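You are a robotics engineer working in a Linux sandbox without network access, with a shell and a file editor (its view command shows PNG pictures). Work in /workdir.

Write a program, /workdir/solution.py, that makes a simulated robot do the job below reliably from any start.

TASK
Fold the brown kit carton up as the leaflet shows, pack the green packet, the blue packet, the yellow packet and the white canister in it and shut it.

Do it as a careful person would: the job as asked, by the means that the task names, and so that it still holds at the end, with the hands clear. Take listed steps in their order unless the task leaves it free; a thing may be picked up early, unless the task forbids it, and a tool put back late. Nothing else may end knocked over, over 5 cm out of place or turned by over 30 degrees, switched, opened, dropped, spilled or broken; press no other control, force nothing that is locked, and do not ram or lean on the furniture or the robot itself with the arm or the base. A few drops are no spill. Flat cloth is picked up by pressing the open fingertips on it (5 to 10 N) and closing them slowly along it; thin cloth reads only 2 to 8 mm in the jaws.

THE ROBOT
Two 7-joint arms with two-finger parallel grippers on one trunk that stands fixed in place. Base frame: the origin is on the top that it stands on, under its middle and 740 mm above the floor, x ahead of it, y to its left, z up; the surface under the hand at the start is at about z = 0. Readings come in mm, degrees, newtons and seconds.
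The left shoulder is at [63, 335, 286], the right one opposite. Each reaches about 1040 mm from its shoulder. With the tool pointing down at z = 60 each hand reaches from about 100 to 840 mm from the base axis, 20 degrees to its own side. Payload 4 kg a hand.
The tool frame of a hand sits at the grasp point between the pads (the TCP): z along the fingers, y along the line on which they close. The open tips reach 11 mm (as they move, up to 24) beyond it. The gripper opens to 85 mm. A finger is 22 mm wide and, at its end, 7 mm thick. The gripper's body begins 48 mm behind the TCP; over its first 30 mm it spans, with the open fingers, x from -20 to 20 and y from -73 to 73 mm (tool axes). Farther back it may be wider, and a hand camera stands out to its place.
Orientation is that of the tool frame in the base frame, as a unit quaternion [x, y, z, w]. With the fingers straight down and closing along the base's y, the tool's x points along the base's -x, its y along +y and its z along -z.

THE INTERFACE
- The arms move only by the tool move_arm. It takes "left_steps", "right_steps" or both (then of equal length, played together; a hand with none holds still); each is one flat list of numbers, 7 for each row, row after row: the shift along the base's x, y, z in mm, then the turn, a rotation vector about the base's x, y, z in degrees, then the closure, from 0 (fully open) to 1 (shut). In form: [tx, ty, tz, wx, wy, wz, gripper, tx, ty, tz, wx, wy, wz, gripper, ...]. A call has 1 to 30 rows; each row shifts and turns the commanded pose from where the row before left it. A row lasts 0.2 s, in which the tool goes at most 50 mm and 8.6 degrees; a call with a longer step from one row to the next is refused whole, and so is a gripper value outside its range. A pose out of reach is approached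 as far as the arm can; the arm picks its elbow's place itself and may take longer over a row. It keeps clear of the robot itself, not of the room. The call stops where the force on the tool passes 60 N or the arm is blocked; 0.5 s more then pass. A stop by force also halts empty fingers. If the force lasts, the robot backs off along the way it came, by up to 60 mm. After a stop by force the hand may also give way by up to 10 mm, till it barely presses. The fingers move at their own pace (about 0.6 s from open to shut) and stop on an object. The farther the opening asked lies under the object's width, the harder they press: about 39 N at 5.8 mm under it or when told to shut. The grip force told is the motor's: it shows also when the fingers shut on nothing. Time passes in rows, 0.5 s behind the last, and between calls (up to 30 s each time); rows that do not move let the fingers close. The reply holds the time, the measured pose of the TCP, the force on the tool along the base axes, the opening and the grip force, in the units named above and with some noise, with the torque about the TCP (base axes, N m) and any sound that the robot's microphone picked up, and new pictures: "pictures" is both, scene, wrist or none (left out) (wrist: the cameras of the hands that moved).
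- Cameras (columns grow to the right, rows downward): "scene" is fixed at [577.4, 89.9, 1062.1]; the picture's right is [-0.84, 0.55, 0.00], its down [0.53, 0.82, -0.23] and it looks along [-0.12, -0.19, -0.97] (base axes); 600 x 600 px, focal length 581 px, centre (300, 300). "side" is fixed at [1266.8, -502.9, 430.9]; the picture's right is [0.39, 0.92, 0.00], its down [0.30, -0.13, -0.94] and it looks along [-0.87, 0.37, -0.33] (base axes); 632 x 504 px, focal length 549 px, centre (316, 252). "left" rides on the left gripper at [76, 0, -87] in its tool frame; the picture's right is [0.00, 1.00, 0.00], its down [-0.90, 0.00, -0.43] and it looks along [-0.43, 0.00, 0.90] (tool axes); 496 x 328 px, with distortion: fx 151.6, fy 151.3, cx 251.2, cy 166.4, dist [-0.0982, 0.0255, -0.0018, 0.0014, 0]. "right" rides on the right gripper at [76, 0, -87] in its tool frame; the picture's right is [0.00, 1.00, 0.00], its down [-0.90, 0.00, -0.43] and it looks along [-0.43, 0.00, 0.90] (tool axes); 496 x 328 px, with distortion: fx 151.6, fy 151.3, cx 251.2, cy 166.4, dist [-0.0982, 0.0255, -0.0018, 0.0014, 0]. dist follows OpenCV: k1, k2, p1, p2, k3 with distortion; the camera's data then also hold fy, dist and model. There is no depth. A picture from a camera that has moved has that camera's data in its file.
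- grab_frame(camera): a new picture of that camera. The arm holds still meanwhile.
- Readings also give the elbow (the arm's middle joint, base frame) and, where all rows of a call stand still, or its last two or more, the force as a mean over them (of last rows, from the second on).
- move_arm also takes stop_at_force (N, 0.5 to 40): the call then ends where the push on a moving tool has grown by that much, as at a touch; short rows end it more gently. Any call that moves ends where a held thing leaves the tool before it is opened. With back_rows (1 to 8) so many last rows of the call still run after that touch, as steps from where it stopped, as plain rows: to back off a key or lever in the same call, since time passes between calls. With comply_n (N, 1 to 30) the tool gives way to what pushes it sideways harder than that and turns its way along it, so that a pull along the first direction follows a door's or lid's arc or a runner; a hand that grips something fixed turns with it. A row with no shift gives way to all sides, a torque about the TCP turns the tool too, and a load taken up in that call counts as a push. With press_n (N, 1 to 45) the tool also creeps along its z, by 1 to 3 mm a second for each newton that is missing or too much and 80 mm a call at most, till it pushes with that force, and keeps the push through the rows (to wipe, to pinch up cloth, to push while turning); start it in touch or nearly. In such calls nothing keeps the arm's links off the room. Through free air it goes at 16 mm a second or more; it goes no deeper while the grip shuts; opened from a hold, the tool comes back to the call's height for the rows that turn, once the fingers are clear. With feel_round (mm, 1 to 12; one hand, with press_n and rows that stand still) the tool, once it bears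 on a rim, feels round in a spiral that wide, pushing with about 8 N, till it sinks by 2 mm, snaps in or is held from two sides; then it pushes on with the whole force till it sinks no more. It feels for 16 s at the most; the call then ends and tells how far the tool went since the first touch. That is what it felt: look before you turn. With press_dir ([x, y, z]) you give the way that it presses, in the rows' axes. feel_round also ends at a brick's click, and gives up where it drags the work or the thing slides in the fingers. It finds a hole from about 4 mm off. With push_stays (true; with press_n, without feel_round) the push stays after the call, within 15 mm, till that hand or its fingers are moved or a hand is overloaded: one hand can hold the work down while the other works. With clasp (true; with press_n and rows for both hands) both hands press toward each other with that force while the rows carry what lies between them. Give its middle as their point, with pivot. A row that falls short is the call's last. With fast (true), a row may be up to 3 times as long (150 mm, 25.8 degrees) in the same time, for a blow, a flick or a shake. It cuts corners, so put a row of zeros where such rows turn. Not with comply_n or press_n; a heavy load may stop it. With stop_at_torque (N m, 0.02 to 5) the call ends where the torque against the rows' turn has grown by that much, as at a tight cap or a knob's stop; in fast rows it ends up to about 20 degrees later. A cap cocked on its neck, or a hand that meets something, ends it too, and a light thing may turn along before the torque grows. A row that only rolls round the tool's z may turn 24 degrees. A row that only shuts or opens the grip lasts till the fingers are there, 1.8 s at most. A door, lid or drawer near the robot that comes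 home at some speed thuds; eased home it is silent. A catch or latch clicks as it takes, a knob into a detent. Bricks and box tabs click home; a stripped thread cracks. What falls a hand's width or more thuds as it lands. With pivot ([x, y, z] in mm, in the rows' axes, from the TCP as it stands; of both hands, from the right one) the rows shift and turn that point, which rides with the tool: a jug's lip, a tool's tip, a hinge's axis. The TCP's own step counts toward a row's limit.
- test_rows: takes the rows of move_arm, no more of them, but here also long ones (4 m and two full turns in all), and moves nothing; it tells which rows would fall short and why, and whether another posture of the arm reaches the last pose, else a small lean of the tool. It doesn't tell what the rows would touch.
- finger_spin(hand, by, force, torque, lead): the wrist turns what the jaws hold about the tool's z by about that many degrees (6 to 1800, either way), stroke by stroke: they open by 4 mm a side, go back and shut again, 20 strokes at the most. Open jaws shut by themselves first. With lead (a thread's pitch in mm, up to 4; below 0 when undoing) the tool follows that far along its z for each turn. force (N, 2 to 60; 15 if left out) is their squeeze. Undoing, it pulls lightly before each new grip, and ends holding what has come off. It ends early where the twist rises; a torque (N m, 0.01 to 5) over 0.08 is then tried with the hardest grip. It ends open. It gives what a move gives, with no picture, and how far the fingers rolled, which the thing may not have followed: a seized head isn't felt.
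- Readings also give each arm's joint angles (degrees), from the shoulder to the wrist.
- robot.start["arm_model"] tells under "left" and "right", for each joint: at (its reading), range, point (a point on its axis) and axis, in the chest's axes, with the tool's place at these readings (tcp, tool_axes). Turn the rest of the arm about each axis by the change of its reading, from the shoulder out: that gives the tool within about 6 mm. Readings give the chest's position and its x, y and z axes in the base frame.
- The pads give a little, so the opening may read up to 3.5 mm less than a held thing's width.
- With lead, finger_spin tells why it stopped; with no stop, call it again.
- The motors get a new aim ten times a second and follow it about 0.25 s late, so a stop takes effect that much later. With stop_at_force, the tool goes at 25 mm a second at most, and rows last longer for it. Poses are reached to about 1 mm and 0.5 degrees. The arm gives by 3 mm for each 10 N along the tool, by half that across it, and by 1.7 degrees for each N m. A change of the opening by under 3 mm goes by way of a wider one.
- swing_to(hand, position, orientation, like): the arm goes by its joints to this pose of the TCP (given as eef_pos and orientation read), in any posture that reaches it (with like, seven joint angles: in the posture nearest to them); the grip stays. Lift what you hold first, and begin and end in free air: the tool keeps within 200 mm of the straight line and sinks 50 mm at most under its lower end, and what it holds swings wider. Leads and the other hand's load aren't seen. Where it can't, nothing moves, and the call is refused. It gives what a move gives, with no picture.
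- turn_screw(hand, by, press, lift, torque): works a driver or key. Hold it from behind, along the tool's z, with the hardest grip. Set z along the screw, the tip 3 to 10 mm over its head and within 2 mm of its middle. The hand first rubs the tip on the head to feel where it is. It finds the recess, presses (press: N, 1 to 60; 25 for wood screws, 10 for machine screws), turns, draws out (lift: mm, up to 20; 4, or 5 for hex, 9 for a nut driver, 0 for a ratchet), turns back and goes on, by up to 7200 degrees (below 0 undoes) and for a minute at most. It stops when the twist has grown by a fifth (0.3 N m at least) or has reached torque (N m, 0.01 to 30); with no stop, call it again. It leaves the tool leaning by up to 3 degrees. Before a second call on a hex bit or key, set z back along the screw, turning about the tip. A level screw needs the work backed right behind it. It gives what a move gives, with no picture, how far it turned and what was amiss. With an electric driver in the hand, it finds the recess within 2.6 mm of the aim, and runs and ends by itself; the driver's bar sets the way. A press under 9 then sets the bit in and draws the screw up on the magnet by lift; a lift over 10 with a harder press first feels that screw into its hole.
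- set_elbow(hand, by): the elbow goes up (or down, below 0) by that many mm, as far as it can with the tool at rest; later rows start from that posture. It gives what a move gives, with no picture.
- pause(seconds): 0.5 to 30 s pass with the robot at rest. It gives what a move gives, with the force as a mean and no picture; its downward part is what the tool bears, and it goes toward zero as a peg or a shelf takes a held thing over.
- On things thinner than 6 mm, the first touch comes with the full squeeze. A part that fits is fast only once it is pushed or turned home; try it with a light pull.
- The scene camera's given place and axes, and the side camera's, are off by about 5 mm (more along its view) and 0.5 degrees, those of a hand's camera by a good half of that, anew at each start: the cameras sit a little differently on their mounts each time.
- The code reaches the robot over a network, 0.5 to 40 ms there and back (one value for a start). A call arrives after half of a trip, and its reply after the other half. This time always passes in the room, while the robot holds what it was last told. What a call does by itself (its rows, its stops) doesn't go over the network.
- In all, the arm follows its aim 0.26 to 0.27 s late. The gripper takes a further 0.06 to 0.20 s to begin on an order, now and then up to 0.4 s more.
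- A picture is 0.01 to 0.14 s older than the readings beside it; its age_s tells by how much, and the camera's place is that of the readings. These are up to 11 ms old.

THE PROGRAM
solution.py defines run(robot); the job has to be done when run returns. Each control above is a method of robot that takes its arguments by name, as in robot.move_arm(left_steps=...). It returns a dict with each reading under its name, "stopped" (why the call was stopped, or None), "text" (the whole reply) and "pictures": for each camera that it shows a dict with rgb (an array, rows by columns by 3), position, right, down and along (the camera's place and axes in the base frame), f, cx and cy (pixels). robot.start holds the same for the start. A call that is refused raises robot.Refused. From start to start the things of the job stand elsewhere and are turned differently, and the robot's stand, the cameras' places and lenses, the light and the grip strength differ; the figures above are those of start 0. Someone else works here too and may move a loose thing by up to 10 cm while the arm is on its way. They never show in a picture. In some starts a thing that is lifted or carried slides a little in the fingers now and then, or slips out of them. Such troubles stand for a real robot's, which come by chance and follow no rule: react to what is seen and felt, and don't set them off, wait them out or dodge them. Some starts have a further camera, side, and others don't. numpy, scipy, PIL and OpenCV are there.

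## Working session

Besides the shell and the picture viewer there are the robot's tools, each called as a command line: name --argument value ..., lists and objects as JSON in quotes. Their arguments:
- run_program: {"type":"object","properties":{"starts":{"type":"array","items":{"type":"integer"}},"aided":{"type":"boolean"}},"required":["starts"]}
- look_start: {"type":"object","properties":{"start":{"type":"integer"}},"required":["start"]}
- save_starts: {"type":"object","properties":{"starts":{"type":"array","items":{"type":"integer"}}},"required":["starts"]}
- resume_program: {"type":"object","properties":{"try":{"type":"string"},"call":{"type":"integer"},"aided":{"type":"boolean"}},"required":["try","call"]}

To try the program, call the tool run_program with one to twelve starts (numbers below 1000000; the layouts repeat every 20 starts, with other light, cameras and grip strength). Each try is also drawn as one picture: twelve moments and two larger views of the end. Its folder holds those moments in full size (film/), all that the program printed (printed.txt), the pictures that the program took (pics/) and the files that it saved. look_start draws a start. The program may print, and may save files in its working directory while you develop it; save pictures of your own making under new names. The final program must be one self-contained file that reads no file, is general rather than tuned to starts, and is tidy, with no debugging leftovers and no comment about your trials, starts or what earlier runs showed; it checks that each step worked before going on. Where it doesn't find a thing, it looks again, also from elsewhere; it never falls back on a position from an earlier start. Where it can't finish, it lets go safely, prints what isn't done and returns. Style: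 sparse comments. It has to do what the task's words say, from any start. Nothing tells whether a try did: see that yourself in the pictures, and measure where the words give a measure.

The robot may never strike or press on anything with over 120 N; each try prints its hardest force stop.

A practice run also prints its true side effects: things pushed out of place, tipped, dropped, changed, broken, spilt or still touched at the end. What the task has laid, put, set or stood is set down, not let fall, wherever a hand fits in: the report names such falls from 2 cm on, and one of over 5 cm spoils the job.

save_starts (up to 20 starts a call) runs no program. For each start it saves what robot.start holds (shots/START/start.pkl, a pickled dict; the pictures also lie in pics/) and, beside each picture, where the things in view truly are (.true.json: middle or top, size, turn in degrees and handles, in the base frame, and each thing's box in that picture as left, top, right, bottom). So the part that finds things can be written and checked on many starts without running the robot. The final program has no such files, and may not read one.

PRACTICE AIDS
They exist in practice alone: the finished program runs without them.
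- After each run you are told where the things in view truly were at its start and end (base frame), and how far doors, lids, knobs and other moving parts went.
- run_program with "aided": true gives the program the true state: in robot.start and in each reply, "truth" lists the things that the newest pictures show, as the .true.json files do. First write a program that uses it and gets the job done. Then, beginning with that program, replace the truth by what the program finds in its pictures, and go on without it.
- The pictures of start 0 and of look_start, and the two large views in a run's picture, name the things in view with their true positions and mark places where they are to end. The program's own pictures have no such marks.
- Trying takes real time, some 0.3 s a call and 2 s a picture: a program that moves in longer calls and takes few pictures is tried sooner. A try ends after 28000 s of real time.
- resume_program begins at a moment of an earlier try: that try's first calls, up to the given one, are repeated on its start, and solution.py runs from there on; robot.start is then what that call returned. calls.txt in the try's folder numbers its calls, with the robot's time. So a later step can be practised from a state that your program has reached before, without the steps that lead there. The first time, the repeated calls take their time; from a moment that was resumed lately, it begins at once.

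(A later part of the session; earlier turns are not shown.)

```bash
cd /workdir; cat src/p4_paths.py src/p5_move.py
```

```text
# ---------------------------------------------------------------- how the hands meet the carton

Aim = namedtuple("Aim", "T gap")
HOVER = 110


def finger_reach(gap):
    return np.sqrt(57.5 ** 2 - (0.502 * gap - 5.7) ** 2) - 33


def aim(point, axes, gap=0.0, ahead=0.0):
    """The tool pose that puts the middle of the fingertips, or a spot ahead of it, at a point."""
    return Aim(pose(axes, point - axes @ vec(ahead, 0, finger_reach(gap))), gap)


def lean(toward, deg):
    return turn(np.cross(Z, toward), deg)


def poses(aims):
    return np.stack([a.T for a in aims])


class Press:
    """Shut fingertips that hold the card down, leaning away from the other hand."""

    def __init__(self, spot, toward, tilt, flip):
        self.spot, self.flip = spot, flip
        self.axes = lean(toward, tilt) @ upright(flip * toward)
        self.keys = [self.at(HOVER), self.at(0)]

    def at(self, z):
        return aim(vec(*self.spot, z), self.axes, ahead=11 * self.flip)


def presses(spot, away):
    return [Press(spot, turn(Z, skew) @ away, tilt, flip)
            for skew, tilt in ((0, 22), (35, 22), (-35, 22), (0, 10)) for flip in SIGNS]


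class Edge:
    """Shut fingertips that work a panel with their narrow face, placed from its crease."""

    def __init__(self, name, length, flip, tilt=20, aside=0):
        self.name, self.length, self.flip, self.tilt = name, length, flip, tilt
        self.out = PANELS[name].out
        self.crease = PANELS[name].crease * (1, 1, 0) + aside * Y

    def at(self, out, z, tilt=0):
        axes = lean(self.out, tilt) @ upright(self.flip * self.out)
        return aim(self.crease + out * self.out + z * Z, axes, ahead=-11 * self.flip)

    def ramp(self, bite, radius):
        """Get under the edge of a loosened panel and lift it to 60 degrees, sliding in to the radius."""
        r = self.length
        path = [self.at(r + 10, 12), self.at(r + 10, 3), self.at(r + 6, -0.5), self.at(r, -0.5)]
        path += [self.at(r - bite, -0.5)] * 2
        for a in np.arange(0, 61, 3 if r > 80 else 5)[1:]:
            tilt = min(self.tilt, 0.8 * np.degrees(np.arcsin(min(1, r * sin(a) / 22))))
            d = np.interp(a, (25, 60), (r - bite, radius))
            path.append(self.at(d * cos(a), d * sin(a) - 0.5, tilt))
        return path

    def behind(self, radius, angle, tilt, height=CREASE_Z):
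        """Against the outer face of a panel that stands at this angle on a crease at this height."""
        return self.at(radius * cos(angle) + 1.5 * sin(angle), height + radius * sin(angle) - 1.5 * cos(angle), tilt)


class Fold(Edge):
    """Bends one short panel past the angle that it is to keep."""

    def __init__(self, name, length, flip, peak, tilt=20):
        super().__init__(name, length, flip, tilt)
        radius = length - (14 if length > 45 else 10)
        self.push = [self.behind(radius, a, tilt * np.clip((160 - a) / 60, 0, 1)) for a in np.linspace(70, peak, 9)]
        self.path = self.ramp(6, radius) + self.push
        self.leave = [self.at(-5, 35), self.at(10, 60, tilt / 2), self.at(15, HOVER, tilt)]
        self.keys = [self.at(length + 10, HOVER), self.path[3], self.push[0], self.push[-1], self.leave[-1]]


class Roll(Edge):
    """Raises the front wall with all that hangs on it, and pushes the inner wall over."""

    def __init__(self, flip):
        super().__init__("front", 103.5, flip, 25)
        self.path = self.ramp(8, 85) + [self.at(85 * cos(a), CREASE_Z + 85 * sin(a), 25) for a in range(65, 96, 5)]
        self.push = [self.at(-3 - 35 * sin(b) + 1.5 * cos(b), 50.8 + 35 * cos(b) + 1.5 * sin(b),
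                             25 * min(1, (130 - b) / 60)) for b in range(15, 76, 15)]
        self.leave = [self.at(-30, 70, 25), self.at(0, 100, 25), self.at(45, HOVER + 10, 25)]
        self.keys = [self.at(113, HOVER), self.path[3], self.path[18], self.path[-1], self.push[-1], self.leave[-1]]


class Lid(Edge):
    """Shut fingertips behind the lid, so near to its crease that the back wall goes up before the lid bends."""

    def __init__(self, aside):
        super().__init__("back", 223, 1, 25, aside)
        path = self.path(30, 0)
        self.keys = [self.at(245, 190, 45), path[1], path[2], path[-8], path[-1], self.at(0, 35, 7), self.at(20, HOVER, 7)]

    def path(self, back, rest):
        """From these bends of back wall and lid until the wings are in. A lid that keeps a bend is pushed lower."""
        radius = np.interp(rest, (5, 30), (62, 36))
        bends = [(angle, rest + 0.2 * max(0, angle - back)) for angle in np.linspace(max(12, back - 15), 90, 16)]
        bends += [(90, bend) for bend in np.linspace(min(bends[-1][1], 60), 67, 8)[1:]]
        path = []
        for wall, lid in bends:
            T, _ = self.behind(radius, wall + lid, np.interp(wall + lid, (45, 90), (45, 25)), CREASE_Z + WALL * sin(wall))
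            path.append(Aim(shift(WALL * cos(wall) * self.out) @ T, 0))
        return [self.at(245, 100, 45), Aim(shift(20 * self.out) @ path[0].T @ shift(-70 * Z), 0), *path]


class EarJaws:
    """Open jaws: one finger swings an ear inward, and both then squeeze it against its side wall."""

    def __init__(self, end, side, flip):
        axes, gap = upright(flip * X), 48

        def swing(a, z=13.5):
            along, inward = vec(end * cos(a), -side * sin(a), 0), vec(-end * sin(a), -side * cos(a), 0)
            corner = vec(end * 68.3, side * 92.5, z) + (44 if a > 0 else 38) * along - 1.5 * inward
            return aim(corner + vec(end * 11, side * (gap / 2 + 7 * np.clip((100 - a) / 20, 0, 1)), 0), axes, gap)

        def pinch(width, z=12):
            return aim(vec(end * 41, side * (93 - width / 2), z), axes, width)

        self.path = [swing(-40, 80)] + [swing(-40)] * 2 + [swing(a) for a in np.linspace(-20, 130, 16)]
        self.path += [pinch(38)] * 2 + [pinch(23)] * 3
        self.leave = [pinch(38)] * 3 + [pinch(38, HOVER)]
        self.keys = [swing(-40, HOVER), swing(-40), swing(90), pinch(23), self.leave[-1]]


class WallJaws:
    """Jaws astride the front wall, closing along the carton's x."""

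    def __init__(self, flip, y=0, aside=0):
        self.y, self.axes = y, lean(Y, aside) @ upright(flip * Y)
        self.sink = 11 * abs(sin(aside))
        self.keys = [self.at(68, HOVER, 40), self.at(68, 28, 40)]

    def at(self, x, z, gap, tilt=0):
        return aim(vec(x, self.y, z + self.sink), lean(X, tilt) @ self.axes, gap)


class Lock(WallJaws):
    """One finger swings the inner wall in while the other stands the front wall up; then both pinch them together."""

    def __init__(self, flip):
        super().__init__(flip)
        self.over = [self.inner(*key) for key in (
            (150, 68, 66, 20), (108, 70, 66, 25), (85, 74, 66, 30), (62, 74, 66, 35), (47, 70, 62, 35),
            (40, 66, 53, 35), (35, 60, 46, 30))]
        self.down = [self.inner(*key) for key in (
            (33, 52, 44.5, 22), (33, 44, 43, 17), (34.5, 35, 40.5, 12), (38, 25.5, 37, 8), (43, 17, 31.5, 4),
            (48, 12.5, 26, 0), (51, 11, 22, -2))]
        # Rocking the jaws lifts the tabs over the base, and then draws them down into their slots.
        self.rock = [self.at(x, z, 0, tilt) for x, z, tilt in (
            (65, 11.5, -2), (66, 12.5, 2), (67.5, 13.5, 6), (68.5, 14, 10), (68.5, 14, 5), (68.5, 13.5, 0), (68, 13, -2))]
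        self.keys = [self.inner(150, HOVER + 20, 66, 20), *self.over[::3], self.down[2], self.down[-1], self.rock[3]]

    def inner(self, x, z, gap, tilt):
        return self.at(x + gap / 2 * cos(tilt), z - gap / 2 * sin(tilt), gap, tilt)


class Tuck(WallJaws):
    """Holds a corner of the front wall, then steers the flap in with one finger and the lid with the other."""

    LID_CREASE, LID, GAP = vec(-75.5, 50.5), 133.4, 70

    def __init__(self, side, flip, aside):
        super().__init__(flip, side * 45, side * aside)
        self.corner = WallJaws(flip, side * 80, side * 28)
        self.over = [self.corner.at(69, 66, 0), self.corner.at(100, 66, 0), self.corner.at(100, 130, 0),
                     *[self.at(41, 125, self.GAP)] * 3, self.at(41, 105, self.GAP), self.at(40, 92, self.GAP)]
        self.home = [self.at(x, z, self.GAP) for x, z in ((29, 56), (40, 55), (40, 51), (40, 47.5))]
        self.keys = [self.corner.at(69, HOVER + 20, 0), self.corner.at(69, 50, 0),
                     self.over[3], self.over[-1], self.astride(18, 101, 33), self.home[-1]]

    def astride(self, slope, bend, reach):
        """One fingertip on the lid at this slope, the other this far along the flap at this bend."""
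        def unit(deg):
            return vec(cos(deg), sin(deg))

        tip = self.LID_CREASE + self.LID * unit(slope) + reach * unit(slope - bend) + 1.5 * unit(slope - bend + 90)
        below = (self.LID_CREASE - tip) @ unit(slope + 90)
        tilt = np.degrees(np.arcsin(below / self.GAP)) - slope
        return self.at(*(tip - self.GAP / 2 * unit(-tilt)), self.GAP, tilt)

    def steer(self, bend):
        keys = (24, 72, 29), (23, 86, 32), (21.5, bend - 4, 33), (21, bend, 33), (17, bend, 31), (13, bend - 2, 24)
        return [self.astride(*key) for key in keys] + [self.at(25.5, 59.5, self.GAP, 4)]


class WingJaws:
    """Jaws that pinch an upright wing and so turn lid and back wall about the back wall's crease."""

    PEAK, REST = 70, 35

    def __init__(self, side, tilt):
        self.side, self.axes = side, lean(-X, tilt) @ upright(X)
        self.keys = [self.at(0, 55, HOVER), self.at(0, 55), self.at(self.REST, 0), self.at(self.PEAK, 0),
                     self.at(self.REST, 55, 55)]

    def at(self, angle, gap, lift=0):
        T, _ = aim(vec(-198, self.side * (88.5 + 11.5 * gap / 55), 15 + lift), self.axes, gap)
        return Aim(about(PANELS["back"].crease, Y, angle) @ T, gap)


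class Step:
    """The ways in which one hand may hold the carton while the other works on it."""

    def __init__(self, holds, works, together=None):
        self.holds, self.works = holds, works
        self.keys = [np.stack([poses(way.keys) for way in ways]) for ways in (holds, works)]
        self.together = np.transpose(together or [(1, key) for key in range(len(works[0].keys))])
        order = np.add.outer(np.linspace(0, 3, len(holds)), np.linspace(0, 3, len(works)))
        self.costs = {hand: order for hand in HANDS}

    def plan(self, planner, carton, failed=()):
        """Ways that are like one that has failed are rated lower."""
        costs = {hand: cost.copy() for hand, cost in self.costs.items()}
        for holder, i, j in failed:
            costs[holder][i] += 3
            costs[holder][:, j] += 3
        return planner.two_hands(*[carton.frame @ keys for keys in self.keys], self.together, costs)


class Packing:
    """One hand reaches every thing's place in the carton."""

    keys = np.stack([poses([aim(vec(*thing.slot, z), upright(flip * X)) for thing in THINGS.values() for z in (9, 70)])
                     for flip in SIGNS])

    def plan(self, planner, carton):
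        return [planner.one_hand(carton.frame @ self.keys, dict.fromkeys(HANDS), -4)]


def wall_grips():
    return [WallJaws(flip, 0, aside) for aside in (0, 20, -20) for flip in SIGNS]


TRAY_STEPS = {
    "front": Step(presses((-25, 0), -X), [Roll(flip) for flip in SIGNS]),
    "inner": Step(presses((-36, 0), -X), [Lock(flip) for flip in SIGNS]),
    **{("side", s): Step(presses((0, -s * 40), -s * Y), [Fold(("side", s), WALL, flip, 149) for flip in SIGNS])
       for s in SIGNS},
    **{("ear", end, s): Step(presses((0, -s * 40), -s * Y), [EarJaws(end, s, flip) for flip in SIGNS])
       for s in SIGNS for end in SIGNS},
}
LID_STEPS = {
    "lid": Step([Tuck(s, flip, aside) for aside in (20, 0) for s in SIGNS for flip in SIGNS],
                [Lid(s * 18) for s in SIGNS],
                [(1, 0), (1, 1), (1, 2), (1, 3), (1, 4), (0, 4), (2, 4), (3, 4), (3, 6), (4, 5), (5, 5)]),
    "flap": Step(presses((-185, 0), X), [Fold("flap", 40, flip, 95) for flip in SIGNS]),
    **{("wing", s): Step(presses((-203, -s * 42), -s * Y),
                         [Fold(("wing", s), 39.5, flip, 152, tilt) for tilt in (20, 12) for flip in SIGNS])
       for s in SIGNS},
    "back": Step([WallJaws(flip, s * 30, s * aside) for aside in (15, 30) for s in SIGNS for flip in SIGNS],
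                 [WingJaws(s, tilt) for tilt in (45, 33) for s in SIGNS]),
    "packing": Packing(),
}

# A stage has its steps, the spots that need the table under them, the spots where fingers come down beside
# the card, and which of the gaps in Job.clearances must be open.
Stage = namedtuple("Stage", "steps support fingers clear")
TRAY_STAGE = Stage(TRAY_STEPS, vec((73, 0), (40, 70), (-60, 70), (-60, -70), (40, -70)),
                   vec((198, 0), *[(x, s * y) for s in SIGNS for x, y in ((0, 162), (108, 174), (-108, 174))]),
                   [0, 1, 2, 6])
LID_STAGE = Stage(LID_STEPS, rectangle(-235, 60, -80, 80),
                  vec((-316, 0), (-328, 0), (-203, 148), (-203, -148), (95, 0)), slice(None))


# ---------------------------------------------------------------- moving

def other(hand):
    return HANDS[hand == "left"]


def raised(target, by):
    return Aim(shift(by * Z) @ target.T, target.gap)


def between(a, b, share):
    spin = Rotation.from_matrix(b[:3, :3] @ a[:3, :3].T).as_rotvec()
    return pose(Rotation.from_rotvec(share * spin).as_matrix() @ a[:3, :3], a[:3, 3] + share * (b[:3, 3] - a[:3, 3]))


def difference(a, b):
    """Shift and rotation vector from pose a to pose b."""
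    return b[:3, 3] - a[:3, 3], np.degrees(Rotation.from_matrix(b[:3, :3] @ a[:3, :3].T).as_rotvec())


class Hands:
    """Drives both arms and keeps the latest readings."""

    def __init__(self, robot, planner):
        self.robot, self.planner = robot, planner
        self.reading = robot.start
        self.aims = {hand: Aim(self.pose(hand), min(85, self.width(hand))) for hand in HANDS}
        self.heard = ""

    def pose(self, hand):
        return pose(Rotation.from_quat(self.reading[hand + "_orientation"]).as_matrix(), self.reading[hand + "_eef_pos"])

    def lag(self, hand):
        return self.pose(hand)[:3, 3] - self.aims[hand].T[:3, 3]

    def force(self, hand):
        return vec(*self.reading[hand + "_force"])

    def width(self, hand):
        return self.reading[hand + "_grip_width"]

    def angles(self, hand):
        return self.planner.arms[hand].signs * self.reading[hand + "_joint angles"]

    def balls(self, hand):
        T = self.pose(hand)
        links = vec(*self.reading[hand + "_elbow"]), T[:3, 3] - HAND * T[:3, 2], T[:3, 3], T[:3, :3]
        return np.column_stack([self.planner.arms[hand].balls_on(*links), RADII])

    def call(self, control, **arguments):
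        try:
            self.reading = {**self.reading, "stopped": None, **getattr(self.robot, control)(**arguments)}
        except self.robot.Refused as refusal:
            raise Setback(f"{control} was refused: {refusal}") from refusal
        if self.reading["stopped"]:
            self.aims = {hand: Aim(self.pose(hand), self.aims[hand].gap) for hand in HANDS}
        self.heard += self.reading["text"]
        return self.reading["stopped"]

    def pause(self, seconds):
        self.call("pause", seconds=seconds)

    def move(self, paths, step=45, settle=2, touch=None):
        """Lead each hand through its aims, in step with the other. With touch (N), tell if it met something."""
        rows = {hand: [self.aims[hand]] for hand in paths}
        for i in range(max(map(len, paths.values()))):
            legs = {hand: (rows[hand][-1].T, path[min(i, len(path) - 1)]) for hand, path in paths.items()}
            sizes = [norm(vec(*difference(T, goal.T))) / (step, 8) for T, goal in legs.values()]
            count = max(1, int(np.ceil(np.max(sizes))))
            for hand, (T, goal) in legs.items():
                rows[hand] += [Aim(between(T, goal.T, (k + 1) / count), goal.gap) for k in range(count)]
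        rows = {hand: row[1:] + row[-1:] * settle for hand, row in rows.items()}
        for first in range(0, max(map(len, rows.values())), 30):
            before, arguments = dict(self.aims), {"stop_at_force": touch} if touch else {}
            for hand, row in rows.items():
                arguments[hand + "_steps"] = steps = []
                for target in row[first:first + 30]:
                    steps += np.r_[np.concatenate(difference(self.aims[hand].T, target.T)), 1 - target.gap / 85].tolist()
                    self.aims[hand] = target
            stopped = self.call("move_arm", **arguments)
            if stopped and "held thing" in stopped:
                row_number = re.search(r"row (\d+)", stopped)
                first += max(0, int(row_number.group(1)) - 3) if row_number else 0
                return self.move({h: rows[h][first:] if h in rows else [before[h]] for h in HANDS}, step, 0, touch)
            if stopped and touch:
                return True
            if stopped:
                raise Setback(f"the arm was stopped: {stopped}")
            for hand in rows:
                if f"{hand} hand out of reach" in self.reading["text"]:
                    missed = norm(self.lag(hand))
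                    self.aims[hand] = Aim(self.pose(hand), self.aims[hand].gap)
                    if missed > 12:
                        raise Setback("the arm fell short")
        return False

    def set_gap(self, hand, gap):
        self.move({hand: [Aim(self.aims[hand].T, gap)]}, settle=3)

    def swing(self, hand, T, q):
        like, orientation = self.planner.arms[hand].signs * q, Rotation.from_matrix(T[:3, :3]).as_quat()
        for _ in range(3):
            stopped = self.call("swing_to", hand=hand, position=T[:3, 3].tolist(), orientation=orientation.tolist(),
                                like=like.tolist())
            if not stopped:
                self.aims[hand] = Aim(T, self.aims[hand].gap)
                return
            if "held thing" not in stopped:
                break
        raise Setback(f"the arm was stopped: {stopped}")

    def travel(self, hand, q, obstacles, target=None):
        """Swing to a posture through free air, in hops short enough to keep the tool on the planned way."""
        arm = self.planner.arms[hand]

        def hops(a, b):
            points = arm.links(np.linspace(a, b, 9))[2]
            bulge = norm(points - np.linspace(points[0], points[-1], 9)).max()
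            sag = min(points[0, 2], points[-1, 2]) - points[:, 2].min()
            return [b] if bulge < 110 and sag < 25 else hops(a, (a + b) / 2) + hops((a + b) / 2, b)

        route = self.planner.route(hand, self.angles(hand), q, np.vstack([obstacles, self.balls(other(hand))]))
        postures = [p for a, b in zip(route, route[1:]) for p in hops(a, b)]
        for p in postures[:-1]:
            self.swing(hand, arm.tool_pose(p), p)
        self.swing(hand, target.T if target else arm.tool_pose(q), q)
        if target and abs(target.gap - self.aims[hand].gap) > 1:
            self.set_gap(hand, target.gap)


class Eyes:
    def __init__(self, hands):
        self.hands = hands
        self.cameras = {name: Camera(name, picture) for name, picture in hands.robot.start["pictures"].items()
                        if name in CAMERA_DOUBT}

    def look(self, names=None):
        views = []
        for name in names or self.cameras:
            if name in self.cameras:
                self.hands.call("grab_frame", camera=name)
                body = [self.hands.balls(hand)[len(HAND_BALLS) * (hand == name):] for hand in HANDS]
                body = np.vstack(body + [arm.column for arm in self.hands.planner.arms.values()]) + (0, 0, 0, 7)
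                body[:, 3] = np.minimum(body[:, 3], 62)
                views.append(View(self.cameras[name], self.hands.reading["pictures"][name], body))
                views[-1].sort_out(self.hands.planner.leaflet)
        return views


class Table:
    """What is known of the table's top: it is convex, and things stand on it."""

    def __init__(self, points):
        self.known = hull(points)
        self.brinks = []

    def outward(self, spot):
        slope = outside(self.known, spot + np.eye(2)) - outside(self.known, spot)
        return slope / norm(slope)

    def doubt(self, points):
        """How far each point lies beyond the known part: more near a spot where the table was missed, infinite behind it."""
        doubt = np.maximum(0, outside(self.known, points))
        for spot in self.brinks:
            apex = spot - 15 * self.outward(spot)
            shadow = hull(np.vstack([apex, apex + 20 * (spot - self.known)]))
            doubt[(doubt > 0) & ((points[:, :2] - apex) @ self.outward(spot) > 0)] += 150
            doubt[(doubt > 0) & (outside(shadow, points) < 0)] = np.inf
        return doubt

    def learn(self, spot, there):
        if there:
            self.known = hull(np.vstack([self.known, spot + rectangle(-3, 3, -3, 3)]))
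        else:
            self.brinks.append(spot)
```

```bash
cd /workdir; sed -n 1,380p src/p6_job.py
```

```text
# ---------------------------------------------------------------- the job

LOCKED = {"front": 90, "top": 90, "inner": 90, **{("side", s): 89 for s in SIGNS},
          **{("ear", 1, s): 90 for s in SIGNS}}
SHUT = {"back": 88, "lid": 91, "flap": 88, **{("wing", s): 89 for s in SIGNS}}
LIKELY_BENDS = {"top": (0.1, 32, 56, 72), "inner": (0.1, 35, 70, 105), "flap": (50, 88)}
Grip = namedtuple("Grip", "axes width gap z cost")


def thing_corners(name, place):
    return apply(on_table(*place), at_height(thing_outline(name), 0))


def thing_radius(name):
    return norm(thing_outline(name)).max()


def slide_routes(start, goal):
    """Ways to slide the carton from one place to another, each as a list of places."""
    spin = wrap(goal[2] - start[2])
    spins = [spin, spin - 360 * np.sign(spin)] if abs(spin) > 120 else [spin]
    for spin, pivot in itertools.product(spins, (-110, 68, -250) if abs(spin) > 5 else (0,)):
        a, b = (apply(on_table(*place), pivot * X) for place in (start, goal))
        shares = np.linspace(0, 1, 3 + int(max(norm(b - a) / 45, abs(spin) / 10)))
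        yield [vec(*(a + t * (b - a) - pivot * turn(Z, start[2] + t * spin) @ X)[:2], start[2] + t * spin) for t in shares]


class Job:
    def __init__(self, robot):
        self.planner = Planner(robot.start)
        self.hands = Hands(robot, self.planner)
        self.eyes = Eyes(self.hands)
        self.carton = self.table = self.stage = None
        self.things, self.packed, self.loose = {}, [], set()
        self.parked, self.unsure, self.set, self.tried = set(), [], {}, {}

    def steps(self):
        return [
            ("finding the things", self.survey),
            *[("folding the sides", self.fold, ("side", s), 10, 79) for s in SIGNS],
            *[("folding the ears", self.fold_ear, ("ear", end, s)) for end in SIGNS for s in SIGNS],
            ("raising the front wall", self.roll_front),
            ("locking the front wall", self.lock_front),
            *[("creasing the wings", self.fold, ("wing", s), 5, 76) for s in SIGNS],
            ("creasing the flap", self.fold, "flap", 0, 30),
            ("raising the back wall", self.raise_back),
            *[(f"packing the {name}", self.pack, name) for name in THINGS],
            ("shutting the lid", self.shut),
        ]

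    def attempt(self, action, *arguments):
        for tries_left in (3, 2, 1, 0):
            try:
                return action(*arguments)
            except Setback as setback:
                print(f"Setback: {setback}")
                self.withdraw()
                if not tries_left:
                    raise GiveUp(str(setback)) from setback

    def let_go(self):
        for hand in HANDS:
            try:
                self.withdraw(hand)
            except Setback as setback:
                print(f"The {hand} hand stays where it is: {setback}")

    # ------------------------------------------------------------ getting about

    def obstacles(self):
        """Balls on the parts of the carton that stand higher than its walls."""
        points = [np.zeros((1, 3))]
        for slab in self.carton.slabs().values() if self.carton else ():
            points += [slab[1], (slab[1] + np.roll(slab[1], 1, 0)) / 2, slab[1].mean(0, keepdims=True)]
        points = np.vstack(points)
        points = np.vstack([points[:1], points[points[:, 2] > 60]])
        return np.column_stack([points, np.full(len(points), 6)])

    def placed(self, target):
        return Aim(self.carton.frame @ target.T, target.gap)

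    def do(self, hand, path, **how):
        return self.hands.move({hand: [self.placed(target) for target in path]}, **how)

    def go(self, hand, q, target=None):
        self.parked.discard(hand)
        self.hands.travel(hand, q, self.obstacles(), target)

    def one_hand(self, paths, cost=0):
        obstacles = {hand: np.vstack([self.obstacles(), self.hands.balls(other(hand))]) for hand in HANDS}
        return self.planner.one_hand(np.stack(paths), obstacles, cost)

    def rise(self, hand, z=HOVER):
        """Let go of any card and lift the fingertips straight up."""
        target = self.hands.aims[hand]
        if self.hands.width(hand) > target.gap + 1.5:
            target = Aim(target.T, min(85, self.hands.width(hand) + 16))
            self.hands.set_gap(hand, target.gap)
        below = z + TIP - target.T[2, 3]
        if below > 15:
            self.hands.move({hand: [raised(target, below)]}, settle=0)

    def park(self, hand):
        arm = self.planner.arms[hand]
        postures = [arm.poised(arm.side * bearing, 330, 375) for bearing in (40, 70, 100, 15)]
        hidden = np.arange(4.0)
        if self.carton and "scene" in self.eyes.cameras:
            eye = vec(*self.hands.robot.start["pictures"]["scene"]["position"])
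            spots = [self.carton.corners()[::3]] + [thing_corners(*thing) for thing in self.things.values()]
            sight = eye + np.linspace(0.3, 1, 20)[:, None, None] * (np.vstack(spots) - eye)
            hidden += [(ball_gaps(sight, 0, arm.balls(q), RADII).min(0) < 15).sum() for q in postures]
        self.go(hand, postures[hidden.argmin()])
        self.parked.add(hand)

    def withdraw(self, *order):
        """Park these hands, or both; a hand that the other is in the way of goes second."""
        order = [hand for hand in order or sorted(HANDS, key=lambda h: -self.hands.pose(h)[2, 3])
                 if hand not in self.parked]
        for hand in order + order[:1]:
            try:
                if hand not in self.parked:
                    self.rise(hand)
                    self.park(hand)
            except Setback:
                if len(order) == 1 or hand != order[0] or order[1] in self.parked:
                    raise

    # ------------------------------------------------------------ looking

    def look_from(self, posture_of):
        """Views from each hand's camera in the given postures; the hands are parked again afterwards."""
        views = []
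        for hand in HANDS:
            for q in posture_of(hand):
                self.go(hand, q)
                views += self.eyes.look([hand])
            self.withdraw(hand)
        return views

    def postures_over(self, hand, spot, sides, z):
        """For each side on which the camera is to be, the posture that gets the hand nearest over a spot."""
        offsets = vec(*itertools.product(range(-150, 151, 50), range(-200, 201, 50)))
        obstacles = np.vstack([self.obstacles(), self.hands.balls(other(hand))])
        for side in sides:
            paths = np.stack([[pose(upright(side), vec(*spot[:2] + d, z) - 30 * side)] for d in offsets])
            score, q, _ = self.planner.rate(hand, paths, obstacles)
            best = (np.minimum(score, 20) - 0.05 * norm(offsets)).argmax()
            if score[best] > 5:
                yield q[best, 0]

    def look_over(self, spot, z):
        return self.look_from(lambda hand: itertools.islice(self.postures_over(hand, spot, (X, Y, -Y), z), 1))

    def survey(self):
        self.planner.leaflet, self.planner.floor, self.carton = None, 275, None
        for hand in HANDS:
            self.rise(hand, 335)
        self.withdraw()
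        views = self.eyes.look()
        arms = self.planner.arms
        for posts in (((95, 330), (-5, 380)), ((60, 500), (-30, 480)), ((130, 330), (15, 540))):
            views += self.look_from(lambda h: [arms[h].poised(arms[h].side * bearing, r, 380) for bearing, r in posts])
            carton = find_carton(views, Carton((0, 0, 0)))
            score, leaflet = find_leaflet(views, carton) if carton else (0, None)
            if score > 0.3:
                break
        if score < 0.15:
            raise Setback("the carton or its leaflet is not to be seen")
        self.carton, self.planner.leaflet = carton, leaflet
        self.planner.floor = 55
        centre, across = apply(carton.frame, -60 * X), carton.frame[:3, 1]
        views += self.look_from(lambda hand: self.postures_over(hand, centre, (across, -across), 190))
        for view in views:
            view.sort_out(leaflet)
        self.carton, agreement = fit_carton(views, carton, calibrate=True, reaches=(12, 6, 3, 2))
        if agreement < 0.7:
            raise Setback("the pictures of the blank disagree")
        self.note_things(views)
        standing = [apply(self.carton.frame, at_height(rectangle(-270, 150, -85, 85), 0))[:, :2]]
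        standing += [foot + rectangle(-30, 30, -30, 30) for foot in self.planner.feet]
        standing += [thing_corners(*thing)[:, :2] for thing in self.things.values()]
        standing.append(apply(leaflet, at_height(rectangle(-180, 180, -90, -20), 0))[:, :2])
        self.table = Table(np.vstack(standing))

    def note_things(self, views, names=THINGS):
        found = find_things(views, self.carton, [name for name in names if name not in self.packed])
        self.things.update({name: (name, place) for name, place in found.items()})
        return found

    def look(self, cameras=None, more=()):
        """Bring the carton's model up to date. Bends that are unsure are searched over their whole range."""
        views = self.eyes.look(cameras) + list(more)

        def fit(model):
            return fit_carton(views, model, [name for name, bend in model.bends.items() if bend and name not in self.set])

        def match(model):
            fits = [fit(model)]
            if self.unsure:
                ranges = [LIKELY_BENDS.get(name, np.arange(0.1, 110, 8)) for name in self.unsure]
                models = [fits[0][0].bent(dict(zip(self.unsure, bends))) for bends in itertools.product(*ranges)]
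                fits.append(fit(models[choose(views, models)]))
            return fits[0] if fits[0][1] > fits[-1][1] + 0.04 else fits[-1]

        carton, agreement = match(self.carton)
        for bends in [{}] + [dict.fromkeys(self.unsure, bend) for bend in (15, 45) if self.unsure]:
            elsewhere = agreement < 0.72 and find_carton(views, self.carton.bent(bends))
            if elsewhere:
                carton, agreement = max((carton, agreement), match(elsewhere), key=lambda entry: entry[1])
        if agreement < 0.55:
            raise Setback("the carton is not as expected")
        self.carton, self.unsure = carton, []
        return views

    def look_close(self, cameras=None):
        """Look with the hands at work; it is a setback if the carton has been moved meanwhile."""
        place = self.carton.place
        self.look(cameras)
        if norm(self.carton.place[:2] - place[:2]) > 25 or abs(wrap(self.carton.place[2] - place[2])) > 10:
            raise Setback("the carton has moved")

    def look_round(self):
        self.withdraw()
        self.note_things(self.look())

    def search_for(self, name):
        """Look for a thing from over its last known place, and then from all round the carton."""
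        spots = [self.things[name][1]] if name in self.things else []
        spots += [apply(self.carton.frame, vec(x, y, 0)) for x, y in ((0, 0), (0, 280), (0, -280), (-300, 0), (280, 0))]
        for spot in spots:
            if name in self.note_things(self.look_over(spot, 300)):
                return
        raise GiveUp(f"the {name} is not to be seen")

    # ------------------------------------------------------------ making room

    def table_under(self, points):
        """Feel for the table wherever it is not yet known to be."""
        while True:
            doubt = self.table.doubt(points)
            if not 0 < doubt.max() < np.inf:
                return doubt.max() == 0
            spot = points[doubt.argmax(), :2]
            probe = spot + 8 * self.table.outward(spot)
            paths = [[aim(vec(*probe, z), upright(side)) for z in (HOVER, 12, -6)] for side in (X, -X, Y, -Y)]
            way = self.one_hand([poses(path) for path in paths])
            there = False
            if way.score > 0:
                hover, near, below = paths[way.index]
                self.go(way.hand, way.q[0], hover)
                there = self.hands.move({way.hand: [raised(near, 20)]}) or self.hands.move({way.hand: [below]}, touch=4)
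                self.withdraw()
            self.table.learn(spot, there)

    def footprints(self, places):
        """Convex outlines of the carton at these places: one for the tray, one for the lid."""
        corners = self.carton.moved((0, 0, 0)).corners()
        parts = [at_height(hull(corners[side]), 0) for side in (corners[:, 0] > -128, corners[:, 0] < -70)]
        return [[apply(on_table(*place), part)[:, :2] for part in parts] for place in places]

    def clearances(self, parts):
        """The gap from each part of a footprint to the robot's three feet and to the leaflet."""
        gaps = [outside(part, self.planner.feet) - 50 for part in parts]
        stand = apply(self.planner.leaflet, at_height(STAND, 0))[:, :2]
        return np.concatenate(gaps + [[min(outside(p, stand).min(), outside(stand, p).min()) - 15 for p in parts]])

    def keep_out(self, stage, route):
        """A function that tells how far points are from the carton's way and from where fingers will come down."""
        prints = self.footprints(route)
        zones = [hull(np.vstack([a[i], b[i]])) for a, b in zip(prints, prints[1:] + prints[-1:]) for i in range(2)]
        fingers = apply(on_table(*route[-1]), at_height(stage.fingers, 0))[:, :2]
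        margin = 12 if len(route) > 1 else 2

        def distance(points):
            card = np.min([outside(zone, points) for zone in zones], 0) - margin
            return np.minimum(card, norm(points[..., None, :2] - fingers).min(-1) - 16 - margin)
        return distance

    def in_the_way(self, distance):
        return [name for name, thing in self.things.items() if distance(thing_corners(*thing)).min() < 0]

    def way_to(self, place):
        """A route to a place that meets nothing fixed, with the hand and the grip that can take the carton along."""
        tools = wall_grips() if self.set else [Press((-50, 0), u, 0, 1) for u in (X, -X, Y, -Y)]
        here = self.carton.place
        ahead = vec(*apply(self.carton.frame, 130 * X)[:2], here[2])
        routes = list(slide_routes(here, place))
        if not self.table.doubt(ahead[None]).any():
            routes += [next(slide_routes(here, ahead))[:-1] + route for route in slide_routes(ahead, place)]
        for route in routes:
            gaps = vec(*map(self.clearances, self.footprints(route)))
            if (gaps >= np.minimum(gaps[0] - 3, 10)).all():
                frames = [on_table(*p) for p in route]
                way = self.one_hand([[frames[0] @ t.keys[0].T] + [f @ t.keys[1].T for f in frames] +
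                                     [frames[-1] @ t.keys[0].T] for t in tools], np.linspace(0, 4, len(tools)))
                if way.score > 0:
                    return route, way, tools[way.index]
        return None

    def best_station(self, stage, steps, ratings):
        """Where the carton should lie for these steps, and how to get it there."""
        here = self.carton.place
        yaws = np.arange(-180, 180, 15) if self.set else [here[2]]
        places = [here] + [vec(x, y, yaw) for x in range(200, 600, 35) for y in range(-300, 301, 40) for yaw in yaws]
        support = np.stack([apply(on_table(*place), at_height(stage.support, 0)) for place in places])
        doubts = self.table.doubt(support.reshape(-1, 3)).reshape(len(places), -1).max(1)
        moves = vec(*places) - here
        costs = 0.03 * doubts + 0.01 * norm(moves[:, :2]) + 0.01 * np.abs(wrap(moves[:, 2])) + 2 * moves.any(1)
        best = 3 - costs[np.isfinite(costs)].max(), None, None
        for i in np.argsort(costs):
            place, score = places[i], 20
            if score - costs[i] <= best[0]:
                break
            if self.clearances(self.footprints([place])[0])[stage.clear].min() < 20:
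                continue
            for name in list(steps):
                key = name, *place
                if key not in ratings:
                    ratings[key] = stage.steps[name].plan(self.planner, self.carton.moved(place))[0].score
                score = min(score, ratings[key])
                if score < 3 or score - costs[i] <= best[0]:
                    steps.insert(0, steps.pop(steps.index(name)))
                    break
            else:
                passage = self.way_to(place) if i else ([here], None, None)
                if passage:
                    value = score - costs[i] - len(self.in_the_way(self.keep_out(stage, passage[0])))
                    best = max(best, (value, place, passage), key=lambda entry: entry[0])
        if best[1] is None:
            raise GiveUp("there is no place where both hands can work on the carton")
        return best[1], best[2]

    def settle(self, stage):
        """Slide the carton to where the hands can do this stage."""
        ratings = {}
        for _ in range(3):
            while True:
                place, (route, _, _) = self.best_station(stage, list(stage.steps), ratings)
                if self.table_under(apply(on_table(*place), at_height(stage.support, 0))):
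                    break
            self.clear(stage, route)
            if len(route) > 1:
                self.slide(place)
                self.look_round()
            if norm(self.carton.place[:2] - place[:2]) < 22 and abs(wrap(self.carton.place[2] - place[2])) < 7:
                return

    def slide(self, place):
        passage = self.way_to(place)
        if passage is None:
            raise Setback("the carton cannot be slid there")
        route, way, tool = passage
        self.go(way.hand, way.q[0], self.placed(tool.keys[0]))
        self.look_close()
        if isinstance(tool, Press):
            self.press(way.hand, tool, 6)
        else:
            self.grip_wall(way.hand, tool)
        hold = np.linalg.inv(on_table(*route[0])) @ self.hands.aims[way.hand].T
        self.hands.move({way.hand: [Aim(on_table(*p) @ hold, 0) for p in route]}, step=25)
        self.carton = self.carton.moved(route[-1])

    def clear(self, stage, route):
        """Take the things that lie in the carton's or the fingers' way to a free spot."""
        distance = self.keep_out(stage, route)
        for _ in range(8):
            names = self.in_the_way(distance)
            if not names:
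                return
            if not self.set_aside(names[0], distance):
                if not self.set:
                    raise Setback(f"there is no free spot for the {names[0]}")
                self.pack(names[0])
        raise Setback("things keep lying in the way")

    def set_aside(self, name, distance, onward=None):
        """Move a thing to the nearest free spot, from which it can be carried onward; tell if there was one."""
        start = self.things[name][1]
```

```bash
cd /workdir; sed -n 381,730p src/p6_job.py; ls runs/060_start416 runs/060_start416/film
```

```text
        spots = vec(*itertools.product(range(0, 800, 25), range(-750, 751, 25)))
        room = distance(spots) - thing_radius(name) - 12
        for spot in [place for n, place in self.things.values() if n != name]:
            room = np.minimum(room, norm(spots - spot[:2]) - 85)
        reach = norm(spots[:, None] - self.planner.feet)
        room = np.minimum(room, reach.min(1) - 190)
        room = np.minimum(room, leaflet_distance(self.planner.leaflet, at_height(spots, 60)) - 110)
        cost = np.where(room > 0, norm(spots - start[:2]) - 2 * np.minimum(room, 25), np.inf)
        cost += 2 * np.maximum(0, 270 - reach[:, 1:].min(1))
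        pads = spots[:, None] + rectangle(-30, 30, -30, 30)
        for _ in range(30):
            doubt = self.table.doubt(pads.reshape(-1, 2)).reshape(-1, 4).max(1)
            total = cost + 2 * doubt + 60 * (doubt > 0)
            i = total.argmin()
            if np.isinf(total[i]):
                break
            targets = [vec(*spots[i], start[2] + spin) for spin in (0, 45, -45, 90)]
            targets = [target for target in targets if not onward or self.plan_carry(name, target, onward, True, 8)]
            if targets and self.plan_carry(name, start, targets, False) and self.table_under(pads[i]):
                self.carry(name, targets, False)
                self.look_round()
                return True
            cost[norm(spots - spots[i]) < 55] = np.inf
        return False

    # ------------------------------------------------------------ carrying things

    def standing_card(self):
        return [hull(slab.reshape(-1, 3)) for slab in self.carton.slabs().values() if slab[..., 2].max() > 9]

    def grips(self, name, place, packing):
        """Ways to take hold of a thing. To go into the carton, it is held across its width and nearly upright."""
        thing = THINGS[name]
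        kinds = [(spin, thing.width, 0) for spin in ((0, 180) if thing.length > thing.width else range(0, 360, 30))]
        if thing.length > thing.width and not packing:
            kinds += [(spin, thing.length, 8) for spin in (90, 270)]
        shapes = self.standing_card() + [hull(thing_corners(*t)) for n, t in self.things.items() if n != name]
        tilts = (0, 15, -15) if packing else (0, 18, -18, 33, -33)
        for (spin, width, cost), tilt in itertools.product(kinds, tilts):
            axes = upright(turn(Z, place[2] + spin) @ X) @ turn(Y, tilt)
            for gap in (width + 24, width + 12):
                fingers = vec(*itertools.product((-11, 0, 11), (-gap / 2 - 7, -gap / 2, gap / 2, gap / 2 + 7), (0, -45)))
                room = min([outside(shape, vec(*place[:2], 0) + fingers @ axes.T).min() for shape in shapes], default=50)
                if room > (5 if gap > width + 12 else 1):
                    yield Grip(axes, width, gap, 6 + 8 * abs(sin(tilt)), cost + max(0, 8 - room) + abs(tilt) / 3)
                    break

    def carry_line(self, start, goal, berth):
        """Points from one spot to another: round the raised lid, high over the walls and low elsewhere."""
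        stops = [start[:2], goal[:2]]
        local = apply(np.linalg.inv(self.carton.frame), at_height(stops, 0))
        if self.carton.bends["back"] > 4 and local[0, 0] < -30 < local[1, 0] + 45 and abs(local[0, :2]).max() > 92:
            side = np.copysign(1, local[0, 1])
            corners = vec((local[0, 0], side * max(abs(local[0, 1]), berth + 10), 0), (-35, side * berth, 0))
            stops[1:1] = apply(self.carton.frame, corners)[:, :2]
        way = np.r_[0, np.cumsum(norm(np.diff(stops, axis=0)) + 1)]
        line = np.column_stack([np.interp(np.linspace(0, way[-1], 11), way, column) for column in np.transpose(stops)])
        near = np.min([outside(shape, line) for shape in self.standing_card()] + [np.full(11, np.inf)], 0) < 45 + way[-1] / 10
        return np.column_stack([line, np.where(near, 68, 34)])

    def plan_carry(self, name, start, targets, packing, least=3):
        """The hand, the grip and the path that take a thing from a place to one of the targets."""
        options = []
        lines = [(target, self.carry_line(start, target, berth)) for target in targets for berth in (175, 135)[:1 + packing]]
        for grip, (target, line) in itertools.product(self.grips(name, start, packing), lines):
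            heading = atan(grip.axes[1, 0], grip.axes[0, 0]) if packing else start[2]
            swings = wrap(target[2] - heading + vec(0, 180))
            for swing in swings[np.abs(swings) < 140]:
                aloft = [aim(point, turn(Z, t * swing) @ grip.axes) for t, point in zip(np.linspace(0, 1, len(line)), line)]
                hover, down, land = (raised(aloft[i], z - line[i, 2]) for i, z in ((0, 120), (0, grip.z), (-1, grip.z)))
                options.append((grip, [hover, down, *aloft, land], target, grip.cost + abs(swing) / 45))
        if options:
            way = self.one_hand([poses(option[1]) for option in options], vec(*[option[3] for option in options]))
            if way.score + options[way.index][3] > least:
                return way, *options[way.index][:3]
        return None

    def carry(self, name, targets, packing):
        """Pick a thing up and set it down at one of the targets; gives the hand that did it."""
        hand = None
        for _ in range(4):
            plan = self.plan_carry(name, self.things[name][1], targets, packing, -3)
            if plan is None:
                raise Setback(f"the {name} cannot be gripped where it lies")
            way, grip, (hover, down, *aloft, land), target = plan
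            if way.hand == hand and norm(vec(*difference(self.hands.aims[hand].T, hover.T))).max() < 12:
                break
            if hand and way.hand != hand:
                self.withdraw()
            hand = way.hand
            self.go(hand, way.q[0], Aim(hover.T, grip.gap))
            if name not in self.note_things(self.look()):
                self.withdraw()
                self.search_for(name)
                hand = None
        else:
            raise Setback(f"the {name} does not lie still")
        self.hands.move({hand: [Aim(hover.T, grip.gap), Aim(raised(down, 26).T, grip.gap)]})
        if self.hands.move({hand: [Aim(down.T, grip.gap)]}, touch=5):
            raise Setback(f"a finger came down on something beside the {name}")
        self.hands.set_gap(hand, 0)
        if abs(self.hands.width(hand) + 1.5 - grip.width) > 3.5:
            raise Setback(f"the jaws did not get the {name} alone")
        self.loose.add(name)
        try:
            self.hands.move({hand: aloft[:1] * 2 + aloft + aloft[-1:]}, step=35)
            if self.hands.width(hand) < grip.width - 8:
                raise Setback(f"the {name} slipped out")
            self.hands.move({hand: [raised(land, 28)]})
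        finally:
            if self.hands.width(hand) > 8:
                T = self.hands.aims[hand].T
                self.hands.move({hand: [raised(Aim(T, 0), land.T[2, 3] - 4 - T[2, 3])]}, touch=3)
                self.hands.set_gap(hand, self.hands.width(hand) + 11)
        self.loose.remove(name)
        self.things[name] = name, target
        self.rise(hand)
        return hand

    def is_inside(self, name, place):
        x, y, _ = np.abs(apply(np.linalg.inv(self.carton.frame), thing_corners(name, place))).max(0)
        return x < 70 and y < 84

    def pack(self, name):
        if name in self.packed:
            return
        self.withdraw()
        if name not in self.note_things(self.look()):
            self.search_for(name)
        place = self.things[name][1]
        slots = [vec(*apply(self.carton.frame, vec(*THINGS[name].slot, 0))[:2], self.carton.place[2])]
        direct = self.plan_carry(name, place, slots, True)
        if not self.is_inside(name, place) or direct and name in self.loose:
            around = self.keep_out(LID_STAGE, [self.carton.place])
            if not direct and not self.set_aside(name, lambda points: around(points) - 30, slots):
                raise Setback(f"the {name} cannot be gripped where it lies")
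            hand = self.carry(name, slots, True)
            found = self.note_things(self.look([hand, "scene"]), [name])
            self.withdraw()
            if name not in found:
                self.search_for(name)
            if not self.is_inside(*self.things[name]):
                raise Setback(f"the {name} is not in the carton")
        self.packed.append(name)
        del self.things[name]

    # ------------------------------------------------------------ folding

    def press(self, hand, tool, depth=17):
        self.do(hand, [tool.at(z) for z in (14, 8, *np.linspace(CARD, CARD - depth, 7))])
        if self.hands.force(hand)[2] < 0.8 * depth:
            raise Setback("the fingers find no support under the card")

    def grip_wall(self, hand, tool):
        self.do(hand, [tool.at(68, 62, 40), tool.at(68, 28, 40)], step=20)
        self.hands.set_gap(hand, 0)
        if not 6 < self.hands.width(hand) < 13:
            raise Setback("the jaws did not get the front wall")

    def approach(self, name):
        """Make room for a step and bring the holding hand over its spot."""
        stage = TRAY_STAGE if name in TRAY_STEPS else LID_STAGE
        self.withdraw()
        if self.unsure:
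            self.look_round()
        if stage is not self.stage or stage.steps[name].plan(self.planner, self.carton)[0].score < 2:
            self.settle(stage)
            self.stage = stage
        self.clear(stage, [self.carton.place])
        step = stage.steps[name]
        hold, work = step.plan(self.planner, self.carton, self.tried.setdefault(name, []))
        if work.score < 0:
            raise Setback("the hands cannot reach the carton")
        self.tried[name].append((hold.hand, hold.index, work.index))
        self.go(hold.hand, hold.q[0], self.placed(step.holds[hold.index].keys[0]))
        self.look_close([hold.hand, "scene"])
        return hold.hand, step.holds[hold.index], work, step.works[work.index]

    def engage(self, name):
        """Hold the carton with one hand and bring the other over its work."""
        holder, hold, work, tool = self.approach(name)
        if isinstance(hold, Press):
            self.press(holder, hold)
        elif isinstance(hold, Tuck):
            self.do(holder, [hold.corner.at(69, z, 0) for z in (66, *range(60, 42, -3), 43)])
        else:
            self.grip_wall(holder, hold)
        self.go(work.hand, work.q[0], self.placed(tool.keys[0]))
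        self.look_close()
        return holder, hold, work.hand, tool

    def loosen(self, hand, tool, force, rise, shrink=0):
        """Bend a flat panel for the first time: press on its edge and let friction carry it up."""
        r, low = tool.length, -1

        def push():
            return self.hands.force(hand) @ self.carton.frame[:3, :3] @ tool.out

        self.do(hand, [tool.at(r + 10, 40)], settle=0)
        for again in range(3):
            if again:
                # Beyond the table's edge the card droops, and the fingers can go lower.
                self.do(hand, [tool.at(r + 10, 12), tool.at(r + 5, 5), tool.at(r + 5, -6)], settle=3)
                low = np.clip(self.hands.lag(hand)[2] - 6, -6, -1)
            bite = force / 1.6 - 2
            self.do(hand, [tool.at(r + d, z) for d, z in ((10, 12), (10, 3), (9, low), (6, low), (0, low), (-bite, low))])
            for _ in range(4):
                if abs(push() - force) < 1.8:
                    break
                bite += np.clip((force - push()) / 1.6, -6, 6)
                self.do(hand, [tool.at(r - bite, low)])
            self.do(hand, [tool.at(np.sqrt(r * r - z * z) - bite - shrink * (z / rise) ** 2, z)
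                           for z in np.linspace(0, rise, 7)[1:]])
            carried = push() > 3
            self.do(hand, [tool.at(r + 8, rise)])
            if carried:
                self.carton = self.carton.bent({tool.name: 3})
                self.look_close([hand, other(hand), "scene"])
                return
        raise Setback("the fingers slide off the card's edge")

    def check_bend(self, name, expected, least):
        self.carton, unsure = self.carton.bent({name: expected}), self.unsure
        self.look_round()
        if self.carton.bends[name] < least:
            self.unsure = unsure
            self.look(more=self.look_over(self.carton.slabs()[PANELS[name].parent].mean((0, 1)), 260))
        if self.carton.bends[name] < least:
            raise Setback(f"the crease keeps only {self.carton.bends[name]:.0f} degrees")

    def fold(self, name, dwell, least):
        holder, _, hand, tool = self.engage(name)
        if self.carton.bends[name] < 10:
            self.loosen(hand, tool, 15, 0.46 * tool.length)
        self.unsure = [name]
        self.do(hand, tool.path)
        if dwell:
            self.hands.pause(dwell)
        self.do(hand, tool.leave, step=15)
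        self.withdraw(hand, holder)
        self.check_bend(name, least + 6, least)

    def fold_ear(self, name):
        holder, _, hand, tool = self.engage(name)
        self.unsure = [name]
        self.do(hand, tool.path)
        self.hands.pause(3)
        self.do(hand, tool.leave)
        self.withdraw(hand, holder)
        self.check_bend(name, 88, 68)

    def roll_front(self):
        _, _, hand, tool = self.engage("front")
        if self.carton.bends["front"] < 10:
            self.loosen(hand, tool, 11, 50, 3)
        self.carton, self.unsure = self.carton.bent({"front": 52, "top": 30, "inner": 2}), ["front"]
        self.do(hand, tool.path + tool.push)
        self.hands.pause(3)
        self.do(hand, tool.leave, step=15)
        self.check_bend("front", 52, 30)

    def lock_front(self):
        _, _, hand, tool = self.engage("inner")
        self.unsure = ["front", "top", "inner"]
        self.do(hand, tool.over[:1])
        try:
            self.do(hand, tool.over[1:], step=8)
            self.do(hand, tool.down, step=4)
            for _ in range(6):
                self.do(hand, [target for target in tool.rock for _ in range(2)])
                if self.hands.width(hand) < 11:
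                    break
            else:
                raise Setback("the inner wall sticks")
            self.hands.set_gap(hand, 6)
            self.do(hand, [tool.at(68.5, z, 6) for z in (0, 0, 0, 9)], step=3)
        finally:
            self.hands.set_gap(hand, 40)
        self.do(hand, [tool.at(68, 70, 40)])
        for z in (44, 34, 28):
            if self.hands.heard.count("click") > 1 or z < 44 and self.hands.force(hand)[2] < 7:
                break
            self.do(hand, [tool.at(65, 62, 0)] * 4 + [tool.at(65, z, 0)], step=4, settle=4)
        if self.hands.heard.count("click") < 2:
            raise Setback("the tabs did not click home")
        self.carton, self.unsure, self.set = self.carton.bent(LOCKED), [], LOCKED
        self.look_round()

    def raise_back(self):
        holder, _, hand, tool = self.engage("back")
        start, self.unsure = self.carton.bends["back"], ["back"]
        self.do(hand, [tool.at(start, 55, 60), tool.at(start, 55), tool.at(start, 55), tool.at(start, 25)])
        self.do(hand, [tool.at(start, 0)], settle=4)
        if not 1 < self.hands.width(hand) < 7:
            raise Setback("the jaws did not get the wing")
        self.do(hand, [tool.at(angle, 0) for angle in np.linspace(start, tool.PEAK, 16)])
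        self.hands.pause(5)
        self.do(hand, [tool.at(angle, 0) for angle in np.linspace(tool.PEAK, tool.REST, 8)])
        self.do(hand, [tool.at(tool.REST, 55)], settle=3)
        self.do(hand, [tool.at(tool.REST, 55, 55)])
        self.carton = self.carton.bent({"back": 30})
        self.withdraw(hand, holder)
        self.check_bend("back", 30, 20)

    def tuck(self, front, rear, path):
        """Lead the flap along a path, making up for how far both hands give; tell if it went in freely."""
        ahead, offset = self.carton.frame[:3, 0], 0
        for target in path:
            self.do(front, [Aim(shift(offset * X) @ target.T, target.gap)], step=6)
            offset = np.clip((self.hands.lag(rear) - self.hands.lag(front)) @ ahead, -16, 2)
            if self.hands.force(front)[2] > 16:
                return False
        return True

    def shut(self):
        front, jaws, rear, lid = self.engage("lid")
        path, self.unsure = lid.path(self.carton.bends["back"], self.carton.bends["lid"]), ["back", "lid", "flap"]
        for first in range(0, len(path), 5):
            self.do(rear, path[first:first + 5], step=20, settle=1)
            if norm(self.hands.force(rear)) > 11 or self.hands.force(front)[2] < 4:
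                raise Setback("the lid does not go over freely")
        self.do(front, jaws.over)
        back = Lid(jaws.y)
        self.do(rear, [raised(path[-1], 18), lid.at(5, 100, 25), back.at(14, 60, 20), back.at(12, 35, 7),
                       back.at(3, 35, 7)], step=20)
        if not any(self.tuck(front, rear, jaws.steer(bend)) for bend in (101, 106, 112)):
            raise Setback("the flap does not go in")
        self.do(front, jaws.home, step=4)
        self.hands.pause(10)
        self.do(front, [jaws.at(42, 60, jaws.GAP), jaws.at(42, HOVER, jaws.GAP)], step=15)
        self.do(rear, [back.at(15, 35, 7), back.at(15, HOVER, 7)])
        self.carton = self.carton.bent(SHUT)
        self.withdraw()
        self.check_bend("lid", 91, 84)


def run(robot):
    job = Job(robot)
    steps = job.steps()
    for done, (_, action, *arguments) in enumerate(steps):
        try:
            job.attempt(action, *arguments)
        except (GiveUp, Setback) as reason:
            job.let_go()
            print(f"Gave up because {reason}. Not done: {', '.join(dict.fromkeys(step[0] for step in steps[done:]))}.")
            return
    print("The carton is folded, packed and shut.")
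runs/060_start416:
calls.txt
film
film.png
log.txt
pics
printed.txt
solution.py
state.pkl

runs/060_start416/film:
00_0s.png
01_264s.png
02_588s.png
03_747s.png
04_916s.png
05_1012s.png
06_1082s.png
07_1097s.png
08_1110s.png
09_1115s.png
10_1135s.png
11_1144s.png
```

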